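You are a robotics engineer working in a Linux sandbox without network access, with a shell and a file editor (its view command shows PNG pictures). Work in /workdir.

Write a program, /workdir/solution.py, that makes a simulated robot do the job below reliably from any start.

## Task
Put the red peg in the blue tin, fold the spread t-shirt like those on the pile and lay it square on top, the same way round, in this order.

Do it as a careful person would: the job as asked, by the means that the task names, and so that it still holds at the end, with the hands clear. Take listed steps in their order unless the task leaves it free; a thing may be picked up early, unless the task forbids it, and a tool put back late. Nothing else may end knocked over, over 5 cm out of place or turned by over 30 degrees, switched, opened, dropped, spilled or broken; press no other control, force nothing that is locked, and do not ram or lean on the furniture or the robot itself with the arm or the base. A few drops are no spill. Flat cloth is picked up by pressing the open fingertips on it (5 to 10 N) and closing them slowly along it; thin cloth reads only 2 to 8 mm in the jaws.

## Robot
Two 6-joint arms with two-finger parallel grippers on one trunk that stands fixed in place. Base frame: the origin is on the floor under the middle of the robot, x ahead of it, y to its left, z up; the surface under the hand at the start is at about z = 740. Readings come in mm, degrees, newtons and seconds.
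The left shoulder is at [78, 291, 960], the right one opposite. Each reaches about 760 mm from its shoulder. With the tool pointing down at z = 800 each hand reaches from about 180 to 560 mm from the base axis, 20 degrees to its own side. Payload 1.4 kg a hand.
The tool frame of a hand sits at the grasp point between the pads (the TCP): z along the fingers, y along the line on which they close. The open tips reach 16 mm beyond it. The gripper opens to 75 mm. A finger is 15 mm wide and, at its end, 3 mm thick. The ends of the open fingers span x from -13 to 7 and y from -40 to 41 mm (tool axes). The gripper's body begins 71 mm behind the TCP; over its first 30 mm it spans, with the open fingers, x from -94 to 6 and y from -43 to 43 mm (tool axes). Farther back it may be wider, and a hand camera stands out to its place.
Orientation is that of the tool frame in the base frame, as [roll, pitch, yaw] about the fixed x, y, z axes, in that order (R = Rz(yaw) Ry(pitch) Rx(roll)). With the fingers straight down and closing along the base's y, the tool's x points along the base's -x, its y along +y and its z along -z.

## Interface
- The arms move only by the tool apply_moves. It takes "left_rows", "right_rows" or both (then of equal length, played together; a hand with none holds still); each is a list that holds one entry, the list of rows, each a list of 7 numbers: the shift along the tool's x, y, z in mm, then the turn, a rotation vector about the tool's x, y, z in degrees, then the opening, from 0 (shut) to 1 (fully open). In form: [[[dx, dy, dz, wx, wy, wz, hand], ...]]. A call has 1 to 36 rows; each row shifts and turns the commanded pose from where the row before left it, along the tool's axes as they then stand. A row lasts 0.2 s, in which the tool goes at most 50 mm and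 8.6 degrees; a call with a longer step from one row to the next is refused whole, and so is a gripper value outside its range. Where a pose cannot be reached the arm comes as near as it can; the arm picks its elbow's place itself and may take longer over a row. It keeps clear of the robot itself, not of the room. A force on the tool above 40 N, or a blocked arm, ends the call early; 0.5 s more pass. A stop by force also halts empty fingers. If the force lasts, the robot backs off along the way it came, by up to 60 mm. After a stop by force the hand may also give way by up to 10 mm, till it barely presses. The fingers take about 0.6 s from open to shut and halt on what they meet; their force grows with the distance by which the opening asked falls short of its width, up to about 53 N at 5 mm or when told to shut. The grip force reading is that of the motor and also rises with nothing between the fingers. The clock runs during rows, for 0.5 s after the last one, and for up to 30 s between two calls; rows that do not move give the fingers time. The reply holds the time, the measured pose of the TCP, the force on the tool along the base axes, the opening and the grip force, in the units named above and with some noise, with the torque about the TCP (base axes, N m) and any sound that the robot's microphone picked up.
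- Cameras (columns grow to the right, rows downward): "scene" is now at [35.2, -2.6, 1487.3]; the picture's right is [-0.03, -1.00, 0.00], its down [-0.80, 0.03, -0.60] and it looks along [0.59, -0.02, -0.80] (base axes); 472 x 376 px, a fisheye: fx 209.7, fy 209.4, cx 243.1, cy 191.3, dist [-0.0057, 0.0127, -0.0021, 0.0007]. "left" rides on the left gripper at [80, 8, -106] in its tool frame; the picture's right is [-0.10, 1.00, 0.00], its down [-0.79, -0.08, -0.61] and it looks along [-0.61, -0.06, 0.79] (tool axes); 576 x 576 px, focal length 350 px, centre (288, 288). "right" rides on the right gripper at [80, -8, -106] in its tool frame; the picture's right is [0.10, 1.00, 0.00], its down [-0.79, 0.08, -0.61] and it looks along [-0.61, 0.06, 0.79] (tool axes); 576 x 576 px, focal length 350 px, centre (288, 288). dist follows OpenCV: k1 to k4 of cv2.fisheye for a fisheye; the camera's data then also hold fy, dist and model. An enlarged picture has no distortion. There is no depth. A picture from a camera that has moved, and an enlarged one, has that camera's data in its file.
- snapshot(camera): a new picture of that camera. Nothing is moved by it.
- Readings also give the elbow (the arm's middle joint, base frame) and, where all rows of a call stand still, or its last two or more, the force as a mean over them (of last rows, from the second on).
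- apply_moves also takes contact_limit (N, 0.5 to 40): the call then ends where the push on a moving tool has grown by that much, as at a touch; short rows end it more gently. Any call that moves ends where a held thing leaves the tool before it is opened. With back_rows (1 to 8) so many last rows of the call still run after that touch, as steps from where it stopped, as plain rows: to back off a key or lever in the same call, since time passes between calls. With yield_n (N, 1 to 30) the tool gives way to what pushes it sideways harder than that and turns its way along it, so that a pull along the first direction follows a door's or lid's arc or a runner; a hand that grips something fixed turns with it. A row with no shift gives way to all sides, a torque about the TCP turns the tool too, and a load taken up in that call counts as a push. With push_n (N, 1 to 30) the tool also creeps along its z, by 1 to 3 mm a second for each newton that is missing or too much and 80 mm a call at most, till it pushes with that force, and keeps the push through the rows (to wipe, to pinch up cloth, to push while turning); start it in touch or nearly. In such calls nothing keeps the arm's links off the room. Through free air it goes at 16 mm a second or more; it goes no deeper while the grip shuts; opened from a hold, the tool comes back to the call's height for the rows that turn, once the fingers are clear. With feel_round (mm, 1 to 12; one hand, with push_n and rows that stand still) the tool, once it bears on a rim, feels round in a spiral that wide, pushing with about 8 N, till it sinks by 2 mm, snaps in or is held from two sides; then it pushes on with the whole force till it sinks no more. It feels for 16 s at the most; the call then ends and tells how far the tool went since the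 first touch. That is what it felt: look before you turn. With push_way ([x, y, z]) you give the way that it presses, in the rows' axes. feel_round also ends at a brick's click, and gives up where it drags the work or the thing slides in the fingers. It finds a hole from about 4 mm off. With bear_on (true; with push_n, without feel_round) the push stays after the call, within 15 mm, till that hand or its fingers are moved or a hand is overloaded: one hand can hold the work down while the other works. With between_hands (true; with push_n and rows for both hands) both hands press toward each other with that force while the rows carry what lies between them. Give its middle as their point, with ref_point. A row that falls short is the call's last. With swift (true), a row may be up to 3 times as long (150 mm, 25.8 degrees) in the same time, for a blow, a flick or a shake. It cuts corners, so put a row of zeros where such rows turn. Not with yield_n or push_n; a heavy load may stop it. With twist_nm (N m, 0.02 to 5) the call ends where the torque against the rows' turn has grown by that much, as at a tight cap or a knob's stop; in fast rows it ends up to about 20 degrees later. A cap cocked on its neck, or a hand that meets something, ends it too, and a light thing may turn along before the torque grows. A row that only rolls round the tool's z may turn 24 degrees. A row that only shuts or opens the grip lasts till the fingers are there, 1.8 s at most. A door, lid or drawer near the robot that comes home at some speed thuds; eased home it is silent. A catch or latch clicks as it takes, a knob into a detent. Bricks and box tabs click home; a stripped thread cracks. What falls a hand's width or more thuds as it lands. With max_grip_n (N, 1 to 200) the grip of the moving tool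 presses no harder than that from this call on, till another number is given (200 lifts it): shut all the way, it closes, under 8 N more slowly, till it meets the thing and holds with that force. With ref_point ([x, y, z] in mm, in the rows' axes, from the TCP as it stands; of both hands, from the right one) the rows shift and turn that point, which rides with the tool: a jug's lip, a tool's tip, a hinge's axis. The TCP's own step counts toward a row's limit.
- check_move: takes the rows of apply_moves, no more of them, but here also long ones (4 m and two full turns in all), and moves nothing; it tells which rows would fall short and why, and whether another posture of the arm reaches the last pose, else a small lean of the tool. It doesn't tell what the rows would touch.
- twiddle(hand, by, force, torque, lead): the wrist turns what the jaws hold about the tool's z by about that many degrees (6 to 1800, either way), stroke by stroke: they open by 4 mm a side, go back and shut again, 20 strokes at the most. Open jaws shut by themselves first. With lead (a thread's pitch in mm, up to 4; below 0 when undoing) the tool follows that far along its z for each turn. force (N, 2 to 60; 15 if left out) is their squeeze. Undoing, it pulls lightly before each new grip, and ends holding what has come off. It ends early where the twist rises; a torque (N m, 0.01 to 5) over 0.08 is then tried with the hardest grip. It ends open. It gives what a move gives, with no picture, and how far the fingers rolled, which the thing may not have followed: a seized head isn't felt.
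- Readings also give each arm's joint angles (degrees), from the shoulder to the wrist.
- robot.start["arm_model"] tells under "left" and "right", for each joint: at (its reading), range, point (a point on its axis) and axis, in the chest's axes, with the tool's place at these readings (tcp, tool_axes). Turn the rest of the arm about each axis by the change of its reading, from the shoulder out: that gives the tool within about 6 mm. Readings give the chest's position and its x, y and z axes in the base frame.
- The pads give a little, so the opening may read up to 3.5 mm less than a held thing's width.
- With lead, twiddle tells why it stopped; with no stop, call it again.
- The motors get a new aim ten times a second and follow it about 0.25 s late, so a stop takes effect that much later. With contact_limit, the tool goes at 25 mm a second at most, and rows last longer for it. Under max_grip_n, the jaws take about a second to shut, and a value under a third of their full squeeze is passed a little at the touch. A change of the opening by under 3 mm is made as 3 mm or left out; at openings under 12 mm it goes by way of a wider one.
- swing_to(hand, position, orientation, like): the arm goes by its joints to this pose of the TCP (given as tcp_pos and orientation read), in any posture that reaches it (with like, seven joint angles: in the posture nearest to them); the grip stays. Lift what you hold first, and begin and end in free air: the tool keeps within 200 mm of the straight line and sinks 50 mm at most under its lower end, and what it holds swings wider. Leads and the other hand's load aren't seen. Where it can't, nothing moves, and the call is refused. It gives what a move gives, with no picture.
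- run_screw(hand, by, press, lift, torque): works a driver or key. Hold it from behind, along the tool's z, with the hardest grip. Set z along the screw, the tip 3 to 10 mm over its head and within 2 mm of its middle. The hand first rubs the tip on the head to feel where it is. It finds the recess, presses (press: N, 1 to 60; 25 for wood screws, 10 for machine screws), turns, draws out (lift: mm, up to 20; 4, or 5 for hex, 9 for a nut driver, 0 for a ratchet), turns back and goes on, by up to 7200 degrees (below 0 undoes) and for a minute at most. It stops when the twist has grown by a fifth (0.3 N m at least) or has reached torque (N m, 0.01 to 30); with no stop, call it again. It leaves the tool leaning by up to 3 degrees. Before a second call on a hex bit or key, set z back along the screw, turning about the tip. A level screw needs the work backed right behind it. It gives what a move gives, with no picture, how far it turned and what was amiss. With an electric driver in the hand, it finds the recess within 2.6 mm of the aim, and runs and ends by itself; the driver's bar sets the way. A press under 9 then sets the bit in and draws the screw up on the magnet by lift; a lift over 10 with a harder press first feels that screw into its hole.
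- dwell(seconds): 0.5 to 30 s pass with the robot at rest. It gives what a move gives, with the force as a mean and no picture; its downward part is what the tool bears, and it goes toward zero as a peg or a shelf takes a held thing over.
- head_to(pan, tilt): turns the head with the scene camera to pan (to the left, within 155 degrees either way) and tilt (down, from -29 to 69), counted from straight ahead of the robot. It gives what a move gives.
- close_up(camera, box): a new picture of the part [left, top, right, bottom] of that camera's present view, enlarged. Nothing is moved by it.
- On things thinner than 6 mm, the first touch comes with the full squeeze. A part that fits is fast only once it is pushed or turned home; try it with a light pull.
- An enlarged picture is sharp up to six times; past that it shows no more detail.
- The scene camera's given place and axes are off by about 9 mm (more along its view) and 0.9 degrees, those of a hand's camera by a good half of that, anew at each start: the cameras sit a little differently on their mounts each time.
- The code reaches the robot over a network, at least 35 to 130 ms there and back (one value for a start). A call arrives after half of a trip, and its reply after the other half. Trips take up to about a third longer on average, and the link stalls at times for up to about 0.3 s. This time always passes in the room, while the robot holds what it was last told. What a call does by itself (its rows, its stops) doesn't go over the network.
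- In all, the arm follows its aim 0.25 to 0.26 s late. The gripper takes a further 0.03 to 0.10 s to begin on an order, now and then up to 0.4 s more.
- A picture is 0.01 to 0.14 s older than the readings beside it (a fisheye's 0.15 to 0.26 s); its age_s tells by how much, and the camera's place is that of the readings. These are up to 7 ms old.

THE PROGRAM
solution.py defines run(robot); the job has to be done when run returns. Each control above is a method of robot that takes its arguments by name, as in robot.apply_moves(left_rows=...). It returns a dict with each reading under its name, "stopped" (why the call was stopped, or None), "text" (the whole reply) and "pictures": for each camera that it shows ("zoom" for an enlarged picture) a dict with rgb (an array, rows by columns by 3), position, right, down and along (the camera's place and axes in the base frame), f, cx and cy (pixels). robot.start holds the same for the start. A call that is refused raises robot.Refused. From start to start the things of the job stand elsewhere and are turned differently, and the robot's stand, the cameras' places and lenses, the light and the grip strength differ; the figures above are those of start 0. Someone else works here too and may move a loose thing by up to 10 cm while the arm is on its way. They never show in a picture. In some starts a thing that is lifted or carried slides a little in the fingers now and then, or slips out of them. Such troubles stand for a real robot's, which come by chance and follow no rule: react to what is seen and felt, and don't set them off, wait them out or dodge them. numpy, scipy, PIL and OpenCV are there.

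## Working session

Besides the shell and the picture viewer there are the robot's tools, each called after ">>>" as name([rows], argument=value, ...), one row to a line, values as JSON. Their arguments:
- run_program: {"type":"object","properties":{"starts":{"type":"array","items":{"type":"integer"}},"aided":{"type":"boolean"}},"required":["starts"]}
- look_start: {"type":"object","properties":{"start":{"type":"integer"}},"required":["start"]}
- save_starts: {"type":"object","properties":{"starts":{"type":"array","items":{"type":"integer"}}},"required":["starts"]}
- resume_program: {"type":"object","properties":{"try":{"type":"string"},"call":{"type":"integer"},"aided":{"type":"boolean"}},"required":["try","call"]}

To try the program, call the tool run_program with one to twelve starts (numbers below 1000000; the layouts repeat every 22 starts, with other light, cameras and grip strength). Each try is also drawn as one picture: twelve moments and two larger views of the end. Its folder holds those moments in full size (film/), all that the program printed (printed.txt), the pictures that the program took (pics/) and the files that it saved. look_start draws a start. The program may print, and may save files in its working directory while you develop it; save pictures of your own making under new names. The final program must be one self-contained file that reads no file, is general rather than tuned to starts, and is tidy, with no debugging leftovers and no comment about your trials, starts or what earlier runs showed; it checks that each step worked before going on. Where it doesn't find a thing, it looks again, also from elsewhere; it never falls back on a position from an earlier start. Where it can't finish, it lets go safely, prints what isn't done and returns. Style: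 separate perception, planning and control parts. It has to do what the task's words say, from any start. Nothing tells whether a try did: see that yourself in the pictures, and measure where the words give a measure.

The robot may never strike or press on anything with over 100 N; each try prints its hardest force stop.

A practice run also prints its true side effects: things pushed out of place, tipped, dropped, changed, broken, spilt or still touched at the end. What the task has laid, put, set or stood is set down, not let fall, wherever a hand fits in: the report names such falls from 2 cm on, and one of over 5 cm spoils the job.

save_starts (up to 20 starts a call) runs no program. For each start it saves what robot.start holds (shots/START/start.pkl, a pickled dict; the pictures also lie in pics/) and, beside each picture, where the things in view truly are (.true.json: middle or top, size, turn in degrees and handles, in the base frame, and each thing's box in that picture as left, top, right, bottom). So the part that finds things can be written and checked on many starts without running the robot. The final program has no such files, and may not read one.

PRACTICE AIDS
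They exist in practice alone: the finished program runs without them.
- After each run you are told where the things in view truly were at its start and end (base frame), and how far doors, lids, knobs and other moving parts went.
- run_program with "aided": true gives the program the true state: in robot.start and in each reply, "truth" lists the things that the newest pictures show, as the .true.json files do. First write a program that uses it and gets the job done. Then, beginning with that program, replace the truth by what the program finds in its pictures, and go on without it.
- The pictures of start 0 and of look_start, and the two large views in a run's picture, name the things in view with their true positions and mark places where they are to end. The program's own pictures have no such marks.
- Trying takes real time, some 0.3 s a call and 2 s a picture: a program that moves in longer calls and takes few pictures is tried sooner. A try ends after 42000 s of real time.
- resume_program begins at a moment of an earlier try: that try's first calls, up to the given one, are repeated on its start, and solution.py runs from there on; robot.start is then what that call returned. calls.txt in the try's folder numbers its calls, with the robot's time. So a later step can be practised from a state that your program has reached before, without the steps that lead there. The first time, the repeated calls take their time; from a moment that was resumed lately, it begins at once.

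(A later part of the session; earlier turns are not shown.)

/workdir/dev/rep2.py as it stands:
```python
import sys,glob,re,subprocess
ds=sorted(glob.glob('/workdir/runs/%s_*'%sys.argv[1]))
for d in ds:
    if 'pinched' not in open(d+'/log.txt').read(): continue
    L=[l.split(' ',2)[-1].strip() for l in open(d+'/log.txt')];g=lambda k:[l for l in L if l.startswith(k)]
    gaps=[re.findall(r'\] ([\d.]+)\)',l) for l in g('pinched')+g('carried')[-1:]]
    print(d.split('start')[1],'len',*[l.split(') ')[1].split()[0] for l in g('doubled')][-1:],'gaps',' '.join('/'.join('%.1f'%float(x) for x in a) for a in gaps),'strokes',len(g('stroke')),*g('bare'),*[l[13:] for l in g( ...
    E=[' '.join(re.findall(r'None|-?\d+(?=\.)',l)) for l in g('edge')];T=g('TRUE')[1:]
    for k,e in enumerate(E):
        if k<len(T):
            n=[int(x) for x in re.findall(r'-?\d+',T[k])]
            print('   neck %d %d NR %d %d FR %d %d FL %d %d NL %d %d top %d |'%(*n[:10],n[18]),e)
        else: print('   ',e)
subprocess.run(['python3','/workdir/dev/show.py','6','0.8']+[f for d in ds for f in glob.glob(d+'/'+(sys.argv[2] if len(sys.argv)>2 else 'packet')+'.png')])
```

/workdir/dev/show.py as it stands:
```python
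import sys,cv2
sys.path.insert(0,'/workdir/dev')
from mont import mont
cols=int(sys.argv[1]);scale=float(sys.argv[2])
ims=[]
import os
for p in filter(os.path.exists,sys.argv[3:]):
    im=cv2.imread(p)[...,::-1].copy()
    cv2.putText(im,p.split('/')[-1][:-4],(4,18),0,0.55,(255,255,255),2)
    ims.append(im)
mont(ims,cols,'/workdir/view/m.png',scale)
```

>>> run_program(starts=[426,429,434,408,364,345,350,378,440,443,447,461], aided=true)

```text
start 426: the program ran to its end; ended at 429 s after 262 calls; force stops 0; side effects: none; picture: runs/036_start426/film.png
truly, at the start (base frame, mm): red peg middle [457.0, 43.0, 748.0], turned -9.0 degrees; blue tin inside top [542.0, 226.0, 744.0], turned -21.0 degrees; yellow t-shirt middle [551.0, -189.0, 742.0], its own corners (two of the hem, then the upper outer ends) [[303.0, -48.0, 742.0], [338.0, -379.0, 742.0], [692.0, -428.0, 743.0], [639.0, 74.0, 743.0]], the middle of its top edge [753.0, -168.0, 742.0], 100% lying open; blue tin middle [542.0, 226.0, 763.0], turned -111.0 degrees
truly, at the end (base frame, mm): red peg middle [541.0, 225.0, 752.0], turned -10.0 degrees; blue tin inside top [542.0, 226.0, 744.0], turned -21.0 degrees; yellow t-shirt middle [474.0, -547.0, 792.0], its own corners (two of the hem, then the upper outer ends) [[577.0, -545.0, 783.0], [539.0, -591.0, 785.0], [524.0, -528.0, 783.0], [484.0, -580.0, 792.0]], the middle of its top edge [586.0, -584.0, 781.0], 30% lying open; blue tin middle [542.0, 226.0, 763.0], turned -111.0 degrees; folded yellow t-shirt middle [477.0, -543.0, 771.0], turned -112.0 degrees; folded yellow t-shirt middle [484.0, -546.0, 750.0], turned -114.0 degrees; medium clay pot middle [410.0, 710.0, 1141.0], turned 0.0 degrees

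start 429: the program ran to its end; ended at 402 s after 249 calls; force stops 0; side effects: none; picture: runs/036_start429/film.png
truly, at the start (base frame, mm): red peg middle [443.0, -4.0, 748.0], turned 4.0 degrees; blue tin inside top [513.0, 126.0, 744.0], turned -59.0 degrees; yellow t-shirt middle [551.0, -239.0, 742.0], its own corners (two of the hem, then the upper outer ends) [[303.0, -98.0, 742.0], [338.0, -429.0, 742.0], [692.0, -478.0, 743.0], [639.0, 24.0, 743.0]], the middle of its top edge [753.0, -218.0, 742.0], 100% lying open; blue tin middle [513.0, 126.0, 763.0], turned -149.0 degrees; folded yellow t-shirt middle [469.0, -583.0, 771.0], turned -112.0 degrees; folded yellow t-shirt middle [474.0, -590.0, 750.0], turned -115.0 degrees
truly, at the end (base frame, mm): red peg middle [512.0, 126.0, 752.0], turned -20.0 degrees; blue tin inside top [513.0, 126.0, 744.0], turned -59.0 degrees; yellow t-shirt middle [452.0, -574.0, 792.0], its own corners (two of the hem, then the upper outer ends) [[565.0, -589.0, 783.0], [509.0, -603.0, 783.0], [490.0, -536.0, 783.0], [461.0, -623.0, 791.0]], the middle of its top edge [558.0, -629.0, 783.0], 30% lying open; medium clay pot middle [410.0, 660.0, 1141.0], turned 0.0 degrees; blue tin middle [513.0, 126.0, 763.0], turned -149.0 degrees; folded yellow t-shirt middle [464.0, -580.0, 771.0], turned -114.0 degrees; folded yellow t-shirt middle [471.0, -582.0, 750.0], turned -115.0 degrees

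start 434: the program ran to its end; ended at 458 s after 266 calls; force stops 0; side effects: none; picture: runs/036_start434/film.png
truly, at the start (base frame, mm): red peg middle [341.0, 29.0, 748.0], turned -34.0 degrees; blue tin inside top [567.0, 178.0, 744.0], turned 15.0 degrees; yellow t-shirt middle [501.0, -189.0, 742.0], its own corners (two of the hem, then the upper outer ends) [[253.0, -48.0, 742.0], [288.0, -379.0, 742.0], [642.0, -428.0, 743.0], [589.0, 74.0, 743.0]], the middle of its top edge [703.0, -168.0, 742.0], 100% lying open; blue tin middle [567.0, 178.0, 763.0], turned -75.0 degrees
truly, at the end (base frame, mm): red peg middle [560.0, 180.0, 752.0], turned -19.0 degrees; blue tin inside top [567.0, 178.0, 744.0], turned 15.0 degrees; yellow t-shirt middle [512.0, -582.0, 793.0], its own corners (two of the hem, then the upper outer ends) [[579.0, -506.0, 783.0], [586.0, -552.0, 783.0], [515.0, -530.0, 783.0], [555.0, -596.0, 792.0]], the middle of its top edge [613.0, -521.0, 783.0], 30% lying open; blue tin middle [567.0, 178.0, 763.0], turned -75.0 degrees; medium clay pot middle [360.0, 710.0, 1141.0], turned 0.0 degrees; folded yellow t-shirt middle [524.0, -575.0, 771.0], turned -61.0 degrees; folded yellow t-shirt middle [532.0, -578.0, 750.0], turned -59.0 degrees

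start 408: the program ran to its end; ended at 381 s after 238 calls; force stops 0; side effects: none; picture: runs/036_start408/film.png
truly, at the start (base frame, mm): red peg middle [360.0, 55.0, 748.0], turned -1.0 degrees; blue tin inside top [499.0, 167.0, 744.0], turned 11.0 degrees; yellow t-shirt middle [501.0, -189.0, 742.0], its own corners (two of the hem, then the upper outer ends) [[253.0, -48.0, 742.0], [288.0, -379.0, 742.0], [642.0, -428.0, 743.0], [589.0, 74.0, 743.0]], the middle of its top edge [703.0, -168.0, 742.0], 100% lying open; blue tin middle [499.0, 167.0, 763.0], turned -79.0 degrees
truly, at the end (base frame, mm): red peg middle [502.0, 165.0, 752.0], turned -19.0 degrees; blue tin inside top [499.0, 167.0, 744.0], turned 11.0 degrees; yellow t-shirt middle [481.0, -574.0, 793.0], its own corners (two of the hem, then the upper outer ends) [[595.0, -573.0, 783.0], [550.0, -596.0, 783.0], [494.0, -538.0, 782.0], [505.0, -621.0, 792.0]], the middle of its top edge [591.0, -616.0, 787.0], 29% lying open; blue tin middle [499.0, 167.0, 763.0], turned -79.0 degrees; folded yellow t-shirt middle [494.0, -569.0, 771.0], turned -111.0 degrees; medium clay pot middle [360.0, 710.0, 1141.0], turned 0.0 degrees; folded yellow t-shirt middle [501.0, -573.0, 750.0], turned -114.0 degrees

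start 364: the program ran to its end; ended at 364 s after 234 calls; force stops 0; side effects: none; picture: runs/036_start364/film.png
truly, at the start (base frame, mm): red peg middle [360.0, 55.0, 748.0], turned -1.0 degrees; blue tin inside top [499.0, 167.0, 744.0], turned 11.0 degrees; yellow t-shirt middle [501.0, -189.0, 742.0], its own corners (two of the hem, then the upper outer ends) [[253.0, -48.0, 742.0], [288.0, -379.0, 742.0], [642.0, -428.0, 743.0], [589.0, 74.0, 743.0]], the middle of its top edge [703.0, -168.0, 742.0], 100% lying open; blue tin middle [499.0, 167.0, 763.0], turned -79.0 degrees; folded yellow t-shirt middle [494.0, -565.0, 771.0], turned -113.0 degrees
truly, at the end (base frame, mm): red peg middle [500.0, 168.0, 752.0], turned -17.0 degrees; blue tin inside top [499.0, 167.0, 744.0], turned 11.0 degrees; yellow t-shirt middle [483.0, -558.0, 792.0], its own corners (two of the hem, then the upper outer ends) [[610.0, -549.0, 783.0], [553.0, -587.0, 783.0], [515.0, -528.0, 783.0], [502.0, -601.0, 791.0]], the middle of its top edge [586.0, -602.0, 786.0], 29% lying open; blue tin middle [499.0, 167.0, 763.0], turned -79.0 degrees; folded yellow t-shirt middle [493.0, -559.0, 771.0], turned -114.0 degrees; medium clay pot middle [360.0, 710.0, 1141.0], turned 0.0 degrees; folded yellow t-shirt middle [499.0, -561.0, 750.0], turned -116.0 degrees

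start 345: the program ran to its end; ended at 431 s after 263 calls; force stops 0; side effects: none; picture: runs/036_start345/film.png
truly, at the start (base frame, mm): red peg middle [462.0, 66.0, 748.0], turned -31.0 degrees; blue tin inside top [515.0, 171.0, 744.0], turned -1.0 degrees; yellow t-shirt middle [551.0, -189.0, 742.0], its own corners (two of the hem, then the upper outer ends) [[303.0, -48.0, 742.0], [338.0, -379.0, 742.0], [692.0, -428.0, 743.0], [639.0, 74.0, 743.0]], the middle of its top edge [753.0, -168.0, 742.0], 100% lying open; blue tin middle [515.0, 171.0, 763.0], turned -91.0 degrees
truly, at the end (base frame, mm): red peg middle [514.0, 172.0, 752.0], turned -16.0 degrees; blue tin inside top [515.0, 171.0, 744.0], turned -1.0 degrees; yellow t-shirt middle [480.0, -585.0, 793.0], its own corners (two of the hem, then the upper outer ends) [[590.0, -551.0, 783.0], [551.0, -585.0, 783.0], [493.0, -534.0, 783.0], [508.0, -620.0, 791.0]], the middle of its top edge [597.0, -593.0, 784.0], 29% lying open; blue tin middle [515.0, 171.0, 763.0], turned -91.0 degrees; folded yellow t-shirt middle [499.0, -586.0, 771.0], turned -92.0 degrees; medium clay pot middle [410.0, 710.0, 1141.0], turned 0.0 degrees; folded yellow t-shirt middle [510.0, -588.0, 750.0], turned -93.0 degrees

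start 350: the program ran to its end; ended at 373 s after 234 calls; force stops 0; side effects: none; picture: runs/036_start350/film.png
truly, at the start (base frame, mm): red peg middle [543.0, 296.0, 748.0], turned -9.0 degrees; blue tin inside top [354.0, 242.0, 744.0], turned -19.0 degrees; yellow t-shirt middle [501.0, -39.0, 742.0], its own corners (two of the hem, then the upper outer ends) [[253.0, 102.0, 742.0], [288.0, -229.0, 742.0], [642.0, -278.0, 743.0], [589.0, 224.0, 743.0]], the middle of its top edge [703.0, -18.0, 742.0], 100% lying open; blue tin middle [354.0, 242.0, 763.0], turned -109.0 degrees; folded yellow t-shirt middle [440.0, -404.0, 771.0], turned -76.0 degrees
truly, at the end (base frame, mm): red peg middle [352.0, 242.0, 752.0], turned -9.0 degrees; blue tin inside top [354.0, 242.0, 744.0], turned -19.0 degrees; yellow t-shirt middle [432.0, -412.0, 792.0], its own corners (two of the hem, then the upper outer ends) [[528.0, -361.0, 783.0], [508.0, -391.0, 783.0], [437.0, -362.0, 783.0], [462.0, -440.0, 791.0]], the middle of its top edge [546.0, -390.0, 784.0], 29% lying open; blue tin middle [354.0, 242.0, 763.0], turned -109.0 degrees; folded yellow t-shirt middle [448.0, -402.0, 771.0], turned -75.0 degrees; folded yellow t-shirt middle [461.0, -399.0, 750.0], turned -77.0 degrees

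start 378: the program ran to its end; ended at 386 s after 240 calls; force stops 0; side effects: none; picture: runs/036_start378/film.png
truly, at the start (base frame, mm): red peg middle [450.0, 71.0, 748.0], turned -23.0 degrees; blue tin inside top [514.0, 177.0, 744.0], turned -10.0 degrees; yellow t-shirt middle [551.0, -189.0, 742.0], its own corners (two of the hem, then the upper outer ends) [[303.0, -48.0, 742.0], [338.0, -379.0, 742.0], [692.0, -428.0, 743.0], [639.0, 74.0, 743.0]], the middle of its top edge [753.0, -168.0, 742.0], 100% lying open; blue tin middle [514.0, 177.0, 763.0], turned -100.0 degrees
truly, at the end (base frame, mm): red peg middle [515.0, 179.0, 752.0], turned -16.0 degrees; blue tin inside top [514.0, 177.0, 744.0], turned -10.0 degrees; yellow t-shirt middle [470.0, -547.0, 793.0], its own corners (two of the hem, then the upper outer ends) [[575.0, -509.0, 783.0], [552.0, -560.0, 783.0], [490.0, -501.0, 783.0], [492.0, -588.0, 792.0]], the middle of its top edge [583.0, -558.0, 784.0], 28% lying open; blue tin middle [514.0, 177.0, 763.0], turned -100.0 degrees; folded yellow t-shirt middle [473.0, -552.0, 771.0], turned -96.0 degrees; folded yellow t-shirt middle [484.0, -558.0, 750.0], turned -97.0 degrees; medium clay pot middle [410.0, 710.0, 1141.0], turned 0.0 degrees

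start 440: the program ran to its end; ended at 378 s after 238 calls; force stops 0; side effects: none; picture: runs/036_start440/film.png
truly, at the start (base frame, mm): red peg middle [444.0, 122.0, 748.0], turned 6.0 degrees; blue tin inside top [420.0, 232.0, 744.0], turned -24.0 degrees; yellow t-shirt middle [501.0, -139.0, 742.0], its own corners (two of the hem, then the upper outer ends) [[253.0, 2.0, 742.0], [288.0, -329.0, 742.0], [642.0, -378.0, 743.0], [589.0, 124.0, 743.0]], the middle of its top edge [703.0, -118.0, 742.0], 100% lying open; blue tin middle [420.0, 232.0, 763.0], turned -114.0 degrees; folded yellow t-shirt middle [411.0, -518.0, 771.0], turned -94.0 degrees
truly, at the end (base frame, mm): red peg middle [420.0, 230.0, 752.0], turned -8.0 degrees; blue tin inside top [420.0, 232.0, 744.0], turned -24.0 degrees; yellow t-shirt middle [403.0, -517.0, 792.0], its own corners (two of the hem, then the upper outer ends) [[499.0, -496.0, 783.0], [474.0, -517.0, 783.0], [437.0, -466.0, 783.0], [421.0, -556.0, 791.0]], the middle of its top edge [523.0, -518.0, 783.0], 29% lying open; blue tin middle [420.0, 232.0, 763.0], turned -114.0 degrees; folded yellow t-shirt middle [415.0, -517.0, 771.0], turned -92.0 degrees; folded yellow t-shirt middle [425.0, -522.0, 750.0], turned -94.0 degrees; medium clay pot middle [360.0, 760.0, 1141.0], turned 0.0 degrees

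start 443: the program ran to its end; ended at 409 s after 250 calls; force stops 0; side effects: none; picture: runs/036_start443/film.png
truly, at the start (base frame, mm): red peg middle [303.0, 119.0, 748.0], turned -51.0 degrees; blue tin inside top [471.0, 271.0, 744.0], turned 35.0 degrees; yellow t-shirt middle [451.0, -139.0, 742.0], its own corners (two of the hem, then the upper outer ends) [[203.0, 2.0, 742.0], [238.0, -329.0, 742.0], [592.0, -378.0, 743.0], [539.0, 124.0, 743.0]], the middle of its top edge [653.0, -118.0, 742.0], 100% lying open; blue tin middle [471.0, 271.0, 763.0], turned -55.0 degrees; folded yellow t-shirt middle [330.0, -514.0, 771.0], turned -90.0 degrees; folded yellow t-shirt middle [341.0, -523.0, 750.0], turned -93.0 degrees
truly, at the end (base frame, mm): red peg middle [466.0, 273.0, 752.0], turned -4.0 degrees; blue tin inside top [471.0, 271.0, 744.0], turned 34.0 degrees; yellow t-shirt middle [319.0, -513.0, 792.0], its own corners (two of the hem, then the upper outer ends) [[424.0, -484.0, 783.0], [409.0, -533.0, 783.0], [328.0, -474.0, 783.0], [345.0, -550.0, 791.0]], the middle of its top edge [432.0, -511.0, 786.0], 29% lying open; folded yellow t-shirt middle [331.0, -511.0, 771.0], turned -87.0 degrees; folded yellow t-shirt middle [344.0, -512.0, 750.0], turned -89.0 degrees; blue tin middle [471.0, 271.0, 763.0], turned -56.0 degrees

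start 447: the program ran to its end; ended at 391 s after 253 calls; force stops 0; side effects: none; picture: runs/036_start447/film.png
truly, at the start (base frame, mm): red peg middle [321.0, 37.0, 748.0], turned -10.0 degrees; blue tin inside top [350.0, 261.0, 744.0], turned 33.0 degrees; yellow t-shirt middle [451.0, -139.0, 742.0], its own corners (two of the hem, then the upper outer ends) [[203.0, 2.0, 742.0], [238.0, -329.0, 742.0], [592.0, -378.0, 743.0], [539.0, 124.0, 743.0]], the middle of its top edge [653.0, -118.0, 742.0], 100% lying open; blue tin middle [350.0, 261.0, 763.0], turned -57.0 degrees; folded yellow t-shirt middle [375.0, -516.0, 771.0], turned -100.0 degrees
truly, at the end (base frame, mm): red peg middle [347.0, 259.0, 752.0], turned -7.0 degrees; blue tin inside top [350.0, 261.0, 744.0], turned 33.0 degrees; yellow t-shirt middle [360.0, -521.0, 792.0], its own corners (two of the hem, then the upper outer ends) [[464.0, -493.0, 783.0], [426.0, -534.0, 783.0], [386.0, -485.0, 783.0], [394.0, -554.0, 791.0]], the middle of its top edge [473.0, -535.0, 783.0], 30% lying open; blue tin middle [350.0, 261.0, 763.0], turned -57.0 degrees; folded yellow t-shirt middle [377.0, -516.0, 771.0], turned -98.0 degrees; folded yellow t-shirt middle [386.0, -526.0, 750.0], turned -99.0 degrees

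start 461: the program ran to its end; ended at 423 s after 262 calls; force stops 0; side effects: none; picture: runs/036_start461/film.png
truly, at the start (base frame, mm): red peg middle [445.0, 71.0, 748.0], turned 17.0 degrees; blue tin inside top [524.0, 185.0, 744.0], turned 10.0 degrees; yellow t-shirt middle [501.0, -189.0, 742.0], its own corners (two of the hem, then the upper outer ends) [[253.0, -48.0, 742.0], [288.0, -379.0, 742.0], [642.0, -428.0, 743.0], [589.0, 74.0, 743.0]], the middle of its top edge [703.0, -168.0, 742.0], 100% lying open; blue tin middle [524.0, 185.0, 763.0], turned -80.0 degrees
truly, at the end (base frame, mm): red peg middle [526.0, 184.0, 752.0], turned -13.0 degrees; blue tin inside top [524.0, 185.0, 744.0], turned 10.0 degrees; yellow t-shirt middle [425.0, -594.0, 791.0], its own corners (two of the hem, then the upper outer ends) [[500.0, -517.0, 783.0], [487.0, -566.0, 783.0], [431.0, -545.0, 783.0], [463.0, -611.0, 791.0]], the middle of its top edge [528.0, -542.0, 784.0], 31% lying open; folded yellow t-shirt middle [431.0, -581.0, 771.0], turned -63.0 degrees; blue tin middle [524.0, 185.0, 763.0], turned -80.0 degrees; folded yellow t-shirt middle [442.0, -584.0, 750.0], turned -65.0 degrees; medium clay pot middle [360.0, 710.0, 1141.0], turned 0.0 degrees
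```

```bash
cd /workdir; python3 dev/rep2.py 036 packet; grep -h -c SLIP runs/036*/log.txt | tr '\n' ' '
```

```text
345 len 227.3 gaps 2.7/3.1 7.8/7.4 4.3/5.1 strokes 10 bare 88.0 off [-0.3 -3. ] -3.5 0.90
   neck 92 -13 NR -130 -72 FR 80 -109 FL 108 41 NL -115 80 top 826 | 18 22 25 27 27 28
   neck 95 -6 NR -125 -85 FR 91 -96 FL 110 46 NL -116 77 top 826 | 20 22 23 17 18 20
   neck 100 -5 NR -124 -78 FR 91 -96 FL 86 91 NL -107 91 top 826 | 17 19 20 16 16 18
   neck 99 -5 NR -121 -84 FR 90 -96 FL 81 99 NL -106 93 top 813 | 14 18 20 16 17 18
350 len 226.7 gaps 2.4/2.8 7.3/6.3 4.5/5.9 strokes 5 bare 88.5 off [ -1.2 -10.9] -4.0 0.97
   neck 96 -17 NR -120 -73 FR 81 -107 FL 114 36 NL -107 79 top 833 | 6 12 16 20 22 22
   neck 95 -16 NR -119 -92 FR 86 -105 FL 101 50 NL -108 76 top 825 | 19 19 20 22 22 23
   neck 98 -11 NR -115 -91 FR 88 -102 FL 84 83 NL -104 90 top 826 | 19 21 22 20 21 22
   neck 97 -12 NR -116 -95 FR 88 -103 FL 86 84 NL -103 92 top 815 | 20 22 24 22 23 24
364 len 228.0 gaps 3.0/3.0 5.9/7.8 3.0/5.4 strokes 6 bare 89.0 off [ 2. -5.] -1.50 0.95
   neck 99 -5 NR -113 -87 FR 91 -100 FL 91 71 NL -115 71 top 829 | 20 24 25 24 25 25
   neck 100 3 NR -111 -86 FR 92 -95 FL 91 102 NL -107 83 top 827 | 20 22 24 19 21 22
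   neck 101 1 NR -111 -91 FR 92 -97 FL 91 101 NL -106 85 top 816 | 21 23 24 22 23 24
378 len 227.1 gaps 2.7/3.1 7.8/5.1 3.9/4.7 strokes 6 bare 88.0 off [10.   1.1] -1.00 0.95
   neck 98 -8 NR -109 -67 FR 84 -113 FL 86 65 NL -109 79 top 836 | 15 27 31 37 39 41
   neck 98 4 NR -105 -72 FR 101 -80 FL 87 64 NL -111 77 top 827 | 15 21 22 16 18 18
   neck 110 6 NR -98 -71 FR 105 -84 FL 104 82 NL -93 100 top 831 | 11 19 19 14 16 17
   neck 110 6 NR -96 -75 FR 106 -85 FL 91 103 NL -98 96 top 817 | 11 19 19 14 16 18
408 len 233.3 gaps 3.0/2.8 7.2/6.2 3.5/4.8 strokes 7 bare 89.0 off [ 2.4 -5.3] -3.5 0.94
   neck 106 -13 NR -122 -89 FR 93 -96 FL 117 39 NL -105 76 top 827 | 21 24 24 21 22 23
   neck 106 -8 NR -120 -90 FR 94 -95 FL 86 91 NL -105 78 top 816 | 21 24 24 21 23 24
   neck 108 -9 NR -117 -90 FR 98 -91 FL 89 97 NL -105 79 top 810 | 22 25 27 23 25 26
426 len 234.7 gaps 2.6/3.3 4.1/7.4 3.0/4.4 strokes 7 bare 89.0 off [13. -8.] 0.50 0.93
   neck 107 -8 NR -108 -66 FR 103 -104 FL 110 37 NL -108 74 top 838 | -2 6 15 24 26 27
   neck 108 -3 NR -113 -67 FR 111 -93 FL 112 40 NL -109 74 top 834 | 5 12 15 18 18 19
   neck 111 0 NR -104 -81 FR 108 -106 FL 113 41 NL -109 71 top 835 | 12 23 25 28 29 30
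   neck 115 5 NR -98 -80 FR 110 -104 FL 96 93 NL -96 86 top 828 | 5 20 23 24 25 25
   neck 116 4 NR -97 -82 FR 109 -106 FL 93 104 NL -96 87 top 816 | 8 21 26 26 26 27
429 len 227.6 gaps 3.1/2.2 6.7/5.0 6.0/4.6 strokes 7 bare 88.0 off [ 5.  -0.5] -4.5 0.95
   neck 101 -2 NR -115 -62 FR 101 -92 FL 114 47 NL -113 82 top 833 | 5 14 17 18 19 19
   neck 99 -9 NR -122 -84 FR 93 -100 FL 113 42 NL -113 81 top 826 | 22 24 26 22 22 23
   neck 106 -5 NR -123 -80 FR 94 -96 FL 100 85 NL -98 100 top 826 | 13 17 18 17 18 18
   neck 105 -6 NR -122 -84 FR 94 -97 FL 94 93 NL -97 101 top 816 | 15 17 18 18 19 19
434 len 229.5 gaps 2.8/2.8 4.7/6.8 3.7/4.3 strokes 10 bare 88.0 off [ 5. -3.] 1.50 0.96
   neck 96 6 NR -93 -89 FR 102 -81 FL 107 53 NL -124 77 top 831 | 7 14 15 10 13 13
   neck 97 5 NR -91 -96 FR 100 -92 FL 108 52 NL -123 76 top 829 | 15 22 25 17 19 20
   neck 104 6 NR -96 -83 FR 101 -94 FL 82 99 NL -110 92 top 827 | 8 21 24 17 18 19
   neck 104 4 NR -88 -94 FR 101 -96 FL 83 100 NL -106 96 top 819 | 11 22 23 18 20 21
440 len 232.6 gaps 3.0/2.8 7.0/7.0 4.5/4.5 strokes 6 bare 88.0 off [ 8. -6.] 0.00 0.96
   neck 101 -9 NR -121 -67 FR 96 -105 FL 112 36 NL -113 80 top 830 | 7 14 17 20 22 23
   neck 104 -2 NR -120 -85 FR 106 -92 FL 112 43 NL -112 80 top 829 | 16 19 20 14 16 17
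   neck 108 4 NR -117 -83 FR 102 -92 FL 94 88 NL -104 97 top 819 | 12 16 18 12 12 14
   neck 108 3 NR -116 -85 FR 102 -93 FL 96 92 NL -105 98 top 812 | 13 17 18 13 13 14
443 len 223.3 gaps 2.9/3.1 6.7/7.3 6.3/4.6 strokes 6 bare 87.0 off [3.3 2.7] -5.0 0.97
   neck 94 -10 NR -121 -76 FR 85 -96 FL 97 63 NL -108 81 top 818 | 4 7 9 12 12 13
   neck 93 -12 NR -121 -83 FR 82 -101 FL 96 64 NL -107 84 top 823 | 12 13 14 18 19 19
   neck 95 -10 NR -119 -90 FR 82 -104 FL 97 64 NL -108 79 top 819 | 17 19 21 21 21 23
   neck 101 -4 NR -117 -85 FR 83 -102 FL 102 85 NL -96 95 top 817 | 12 14 16 19 19 19
   neck 101 -5 NR -116 -86 FR 83 -102 FL 104 84 NL -99 95 top 810 | 12 14 16 18 18 19
447 len 234.3 gaps 2.2/1.8 6.8/7.0 4.2/4.2 strokes 6 bare 88.0 off [-1. -7.] -1.50 0.98
   neck 94 -17 NR -121 -60 FR 83 -104 FL 110 35 NL -109 78 top 828 | -2 -1 3 13 17 20
   neck 97 -15 NR -120 -84 FR 89 -104 FL 112 34 NL -107 82 top 829 | 12 15 17 21 22 23
   neck 98 -13 NR -124 -87 FR 88 -109 FL 113 36 NL -109 76 top 829 | 20 22 24 25 26 26
   neck 97 -3 NR -124 -86 FR 89 -101 FL 81 91 NL -103 90 top 823 | 19 22 23 21 22 23
   neck 96 -6 NR -115 -94 FR 88 -104 FL 84 97 NL -102 94 top 812 | 19 22 24 22 24 25
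461 len 230.3 gaps 2.4/1.9 7.0/6.8 4.1/6.2 strokes 8 bare 88.0 off [ 3.1 -8. ] -2.50 0.97
   neck 103 -12 NR -106 -70 FR 98 -101 FL 118 37 NL -102 82 top 836 | -1 10 16 20 21 21
   neck 102 -8 NR -112 -65 FR 101 -99 FL 119 42 NL -103 83 top 835 | 0 9 14 19 19 20
   neck 103 -9 NR -118 -90 FR 95 -107 FL 119 40 NL -102 83 top 827 | 19 24 26 26 27 27
   neck 104 -6 NR -118 -90 FR 94 -105 FL 91 88 NL -102 94 top 820 | 17 23 24 24 25 26
   neck 103 -7 NR -116 -92 FR 94 -107 FL 88 94 NL -101 94 top 811 | 20 24 26 26 26 27
0 0 0 0 0 0 0 0 0 0 0 0 
```

View /workdir/view/m.png

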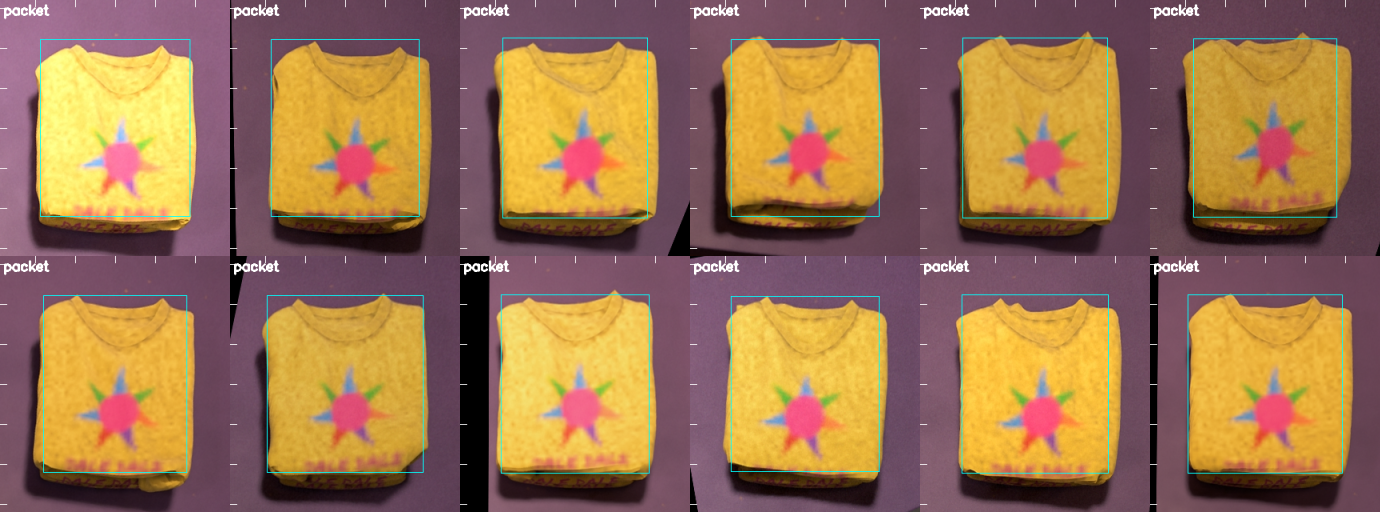

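```bash
cd /workdir; ls dev dev/src; wc -l dev/src/*.py; cat dev/build.py
```

```text
dev:
__pycache__
build.py
cal1.pkl
cal1.py
cal2.pkl
cal2.py
cal3.pkl
cal3.py
cal4.pkl
dry.py
fake.py
fitpush.py
harness.py
lib.py
mont.py
motif_test.py
old1
old2
old3
old4
old5
old6
old7
press.py
relay.py
rep.py
rep2.py
rep3.py
rep4.py
rep5.py
show.py
src
sub.py
t1.py
t10.py
t11.py
t2.py
t3.py
t4.py
t5.py
t6.py
t7.py
t8.py
t9.py

dev/src:
10_base.py
20_perception.py
30_planning.py
40_control.py
50_job.py
  233 dev/src/10_base.py
  428 dev/src/20_perception.py
  518 dev/src/30_planning.py
  352 dev/src/40_control.py
  387 dev/src/50_job.py
 1918 total
"""src/*.py -> a self-contained program without the development hooks"""
import glob,re,sys
src=''.join(open(f).read().rstrip('\n')+'\n\n' for f in sorted(glob.glob('/workdir/dev/src/*.py')))
src=re.sub(r'(?m)^ +(note|peek|inspect)\(.*\n','',src)
src=re.sub(r'\n+(# =====+\n# \w)',r'\n\n\n\1',src).rstrip('\n')+'\n'
compile(src,'solution','exec');open(sys.argv[1],'w').write(src)
print(len(src.splitlines()),'lines; longest',max(map(len,src.splitlines())))
```

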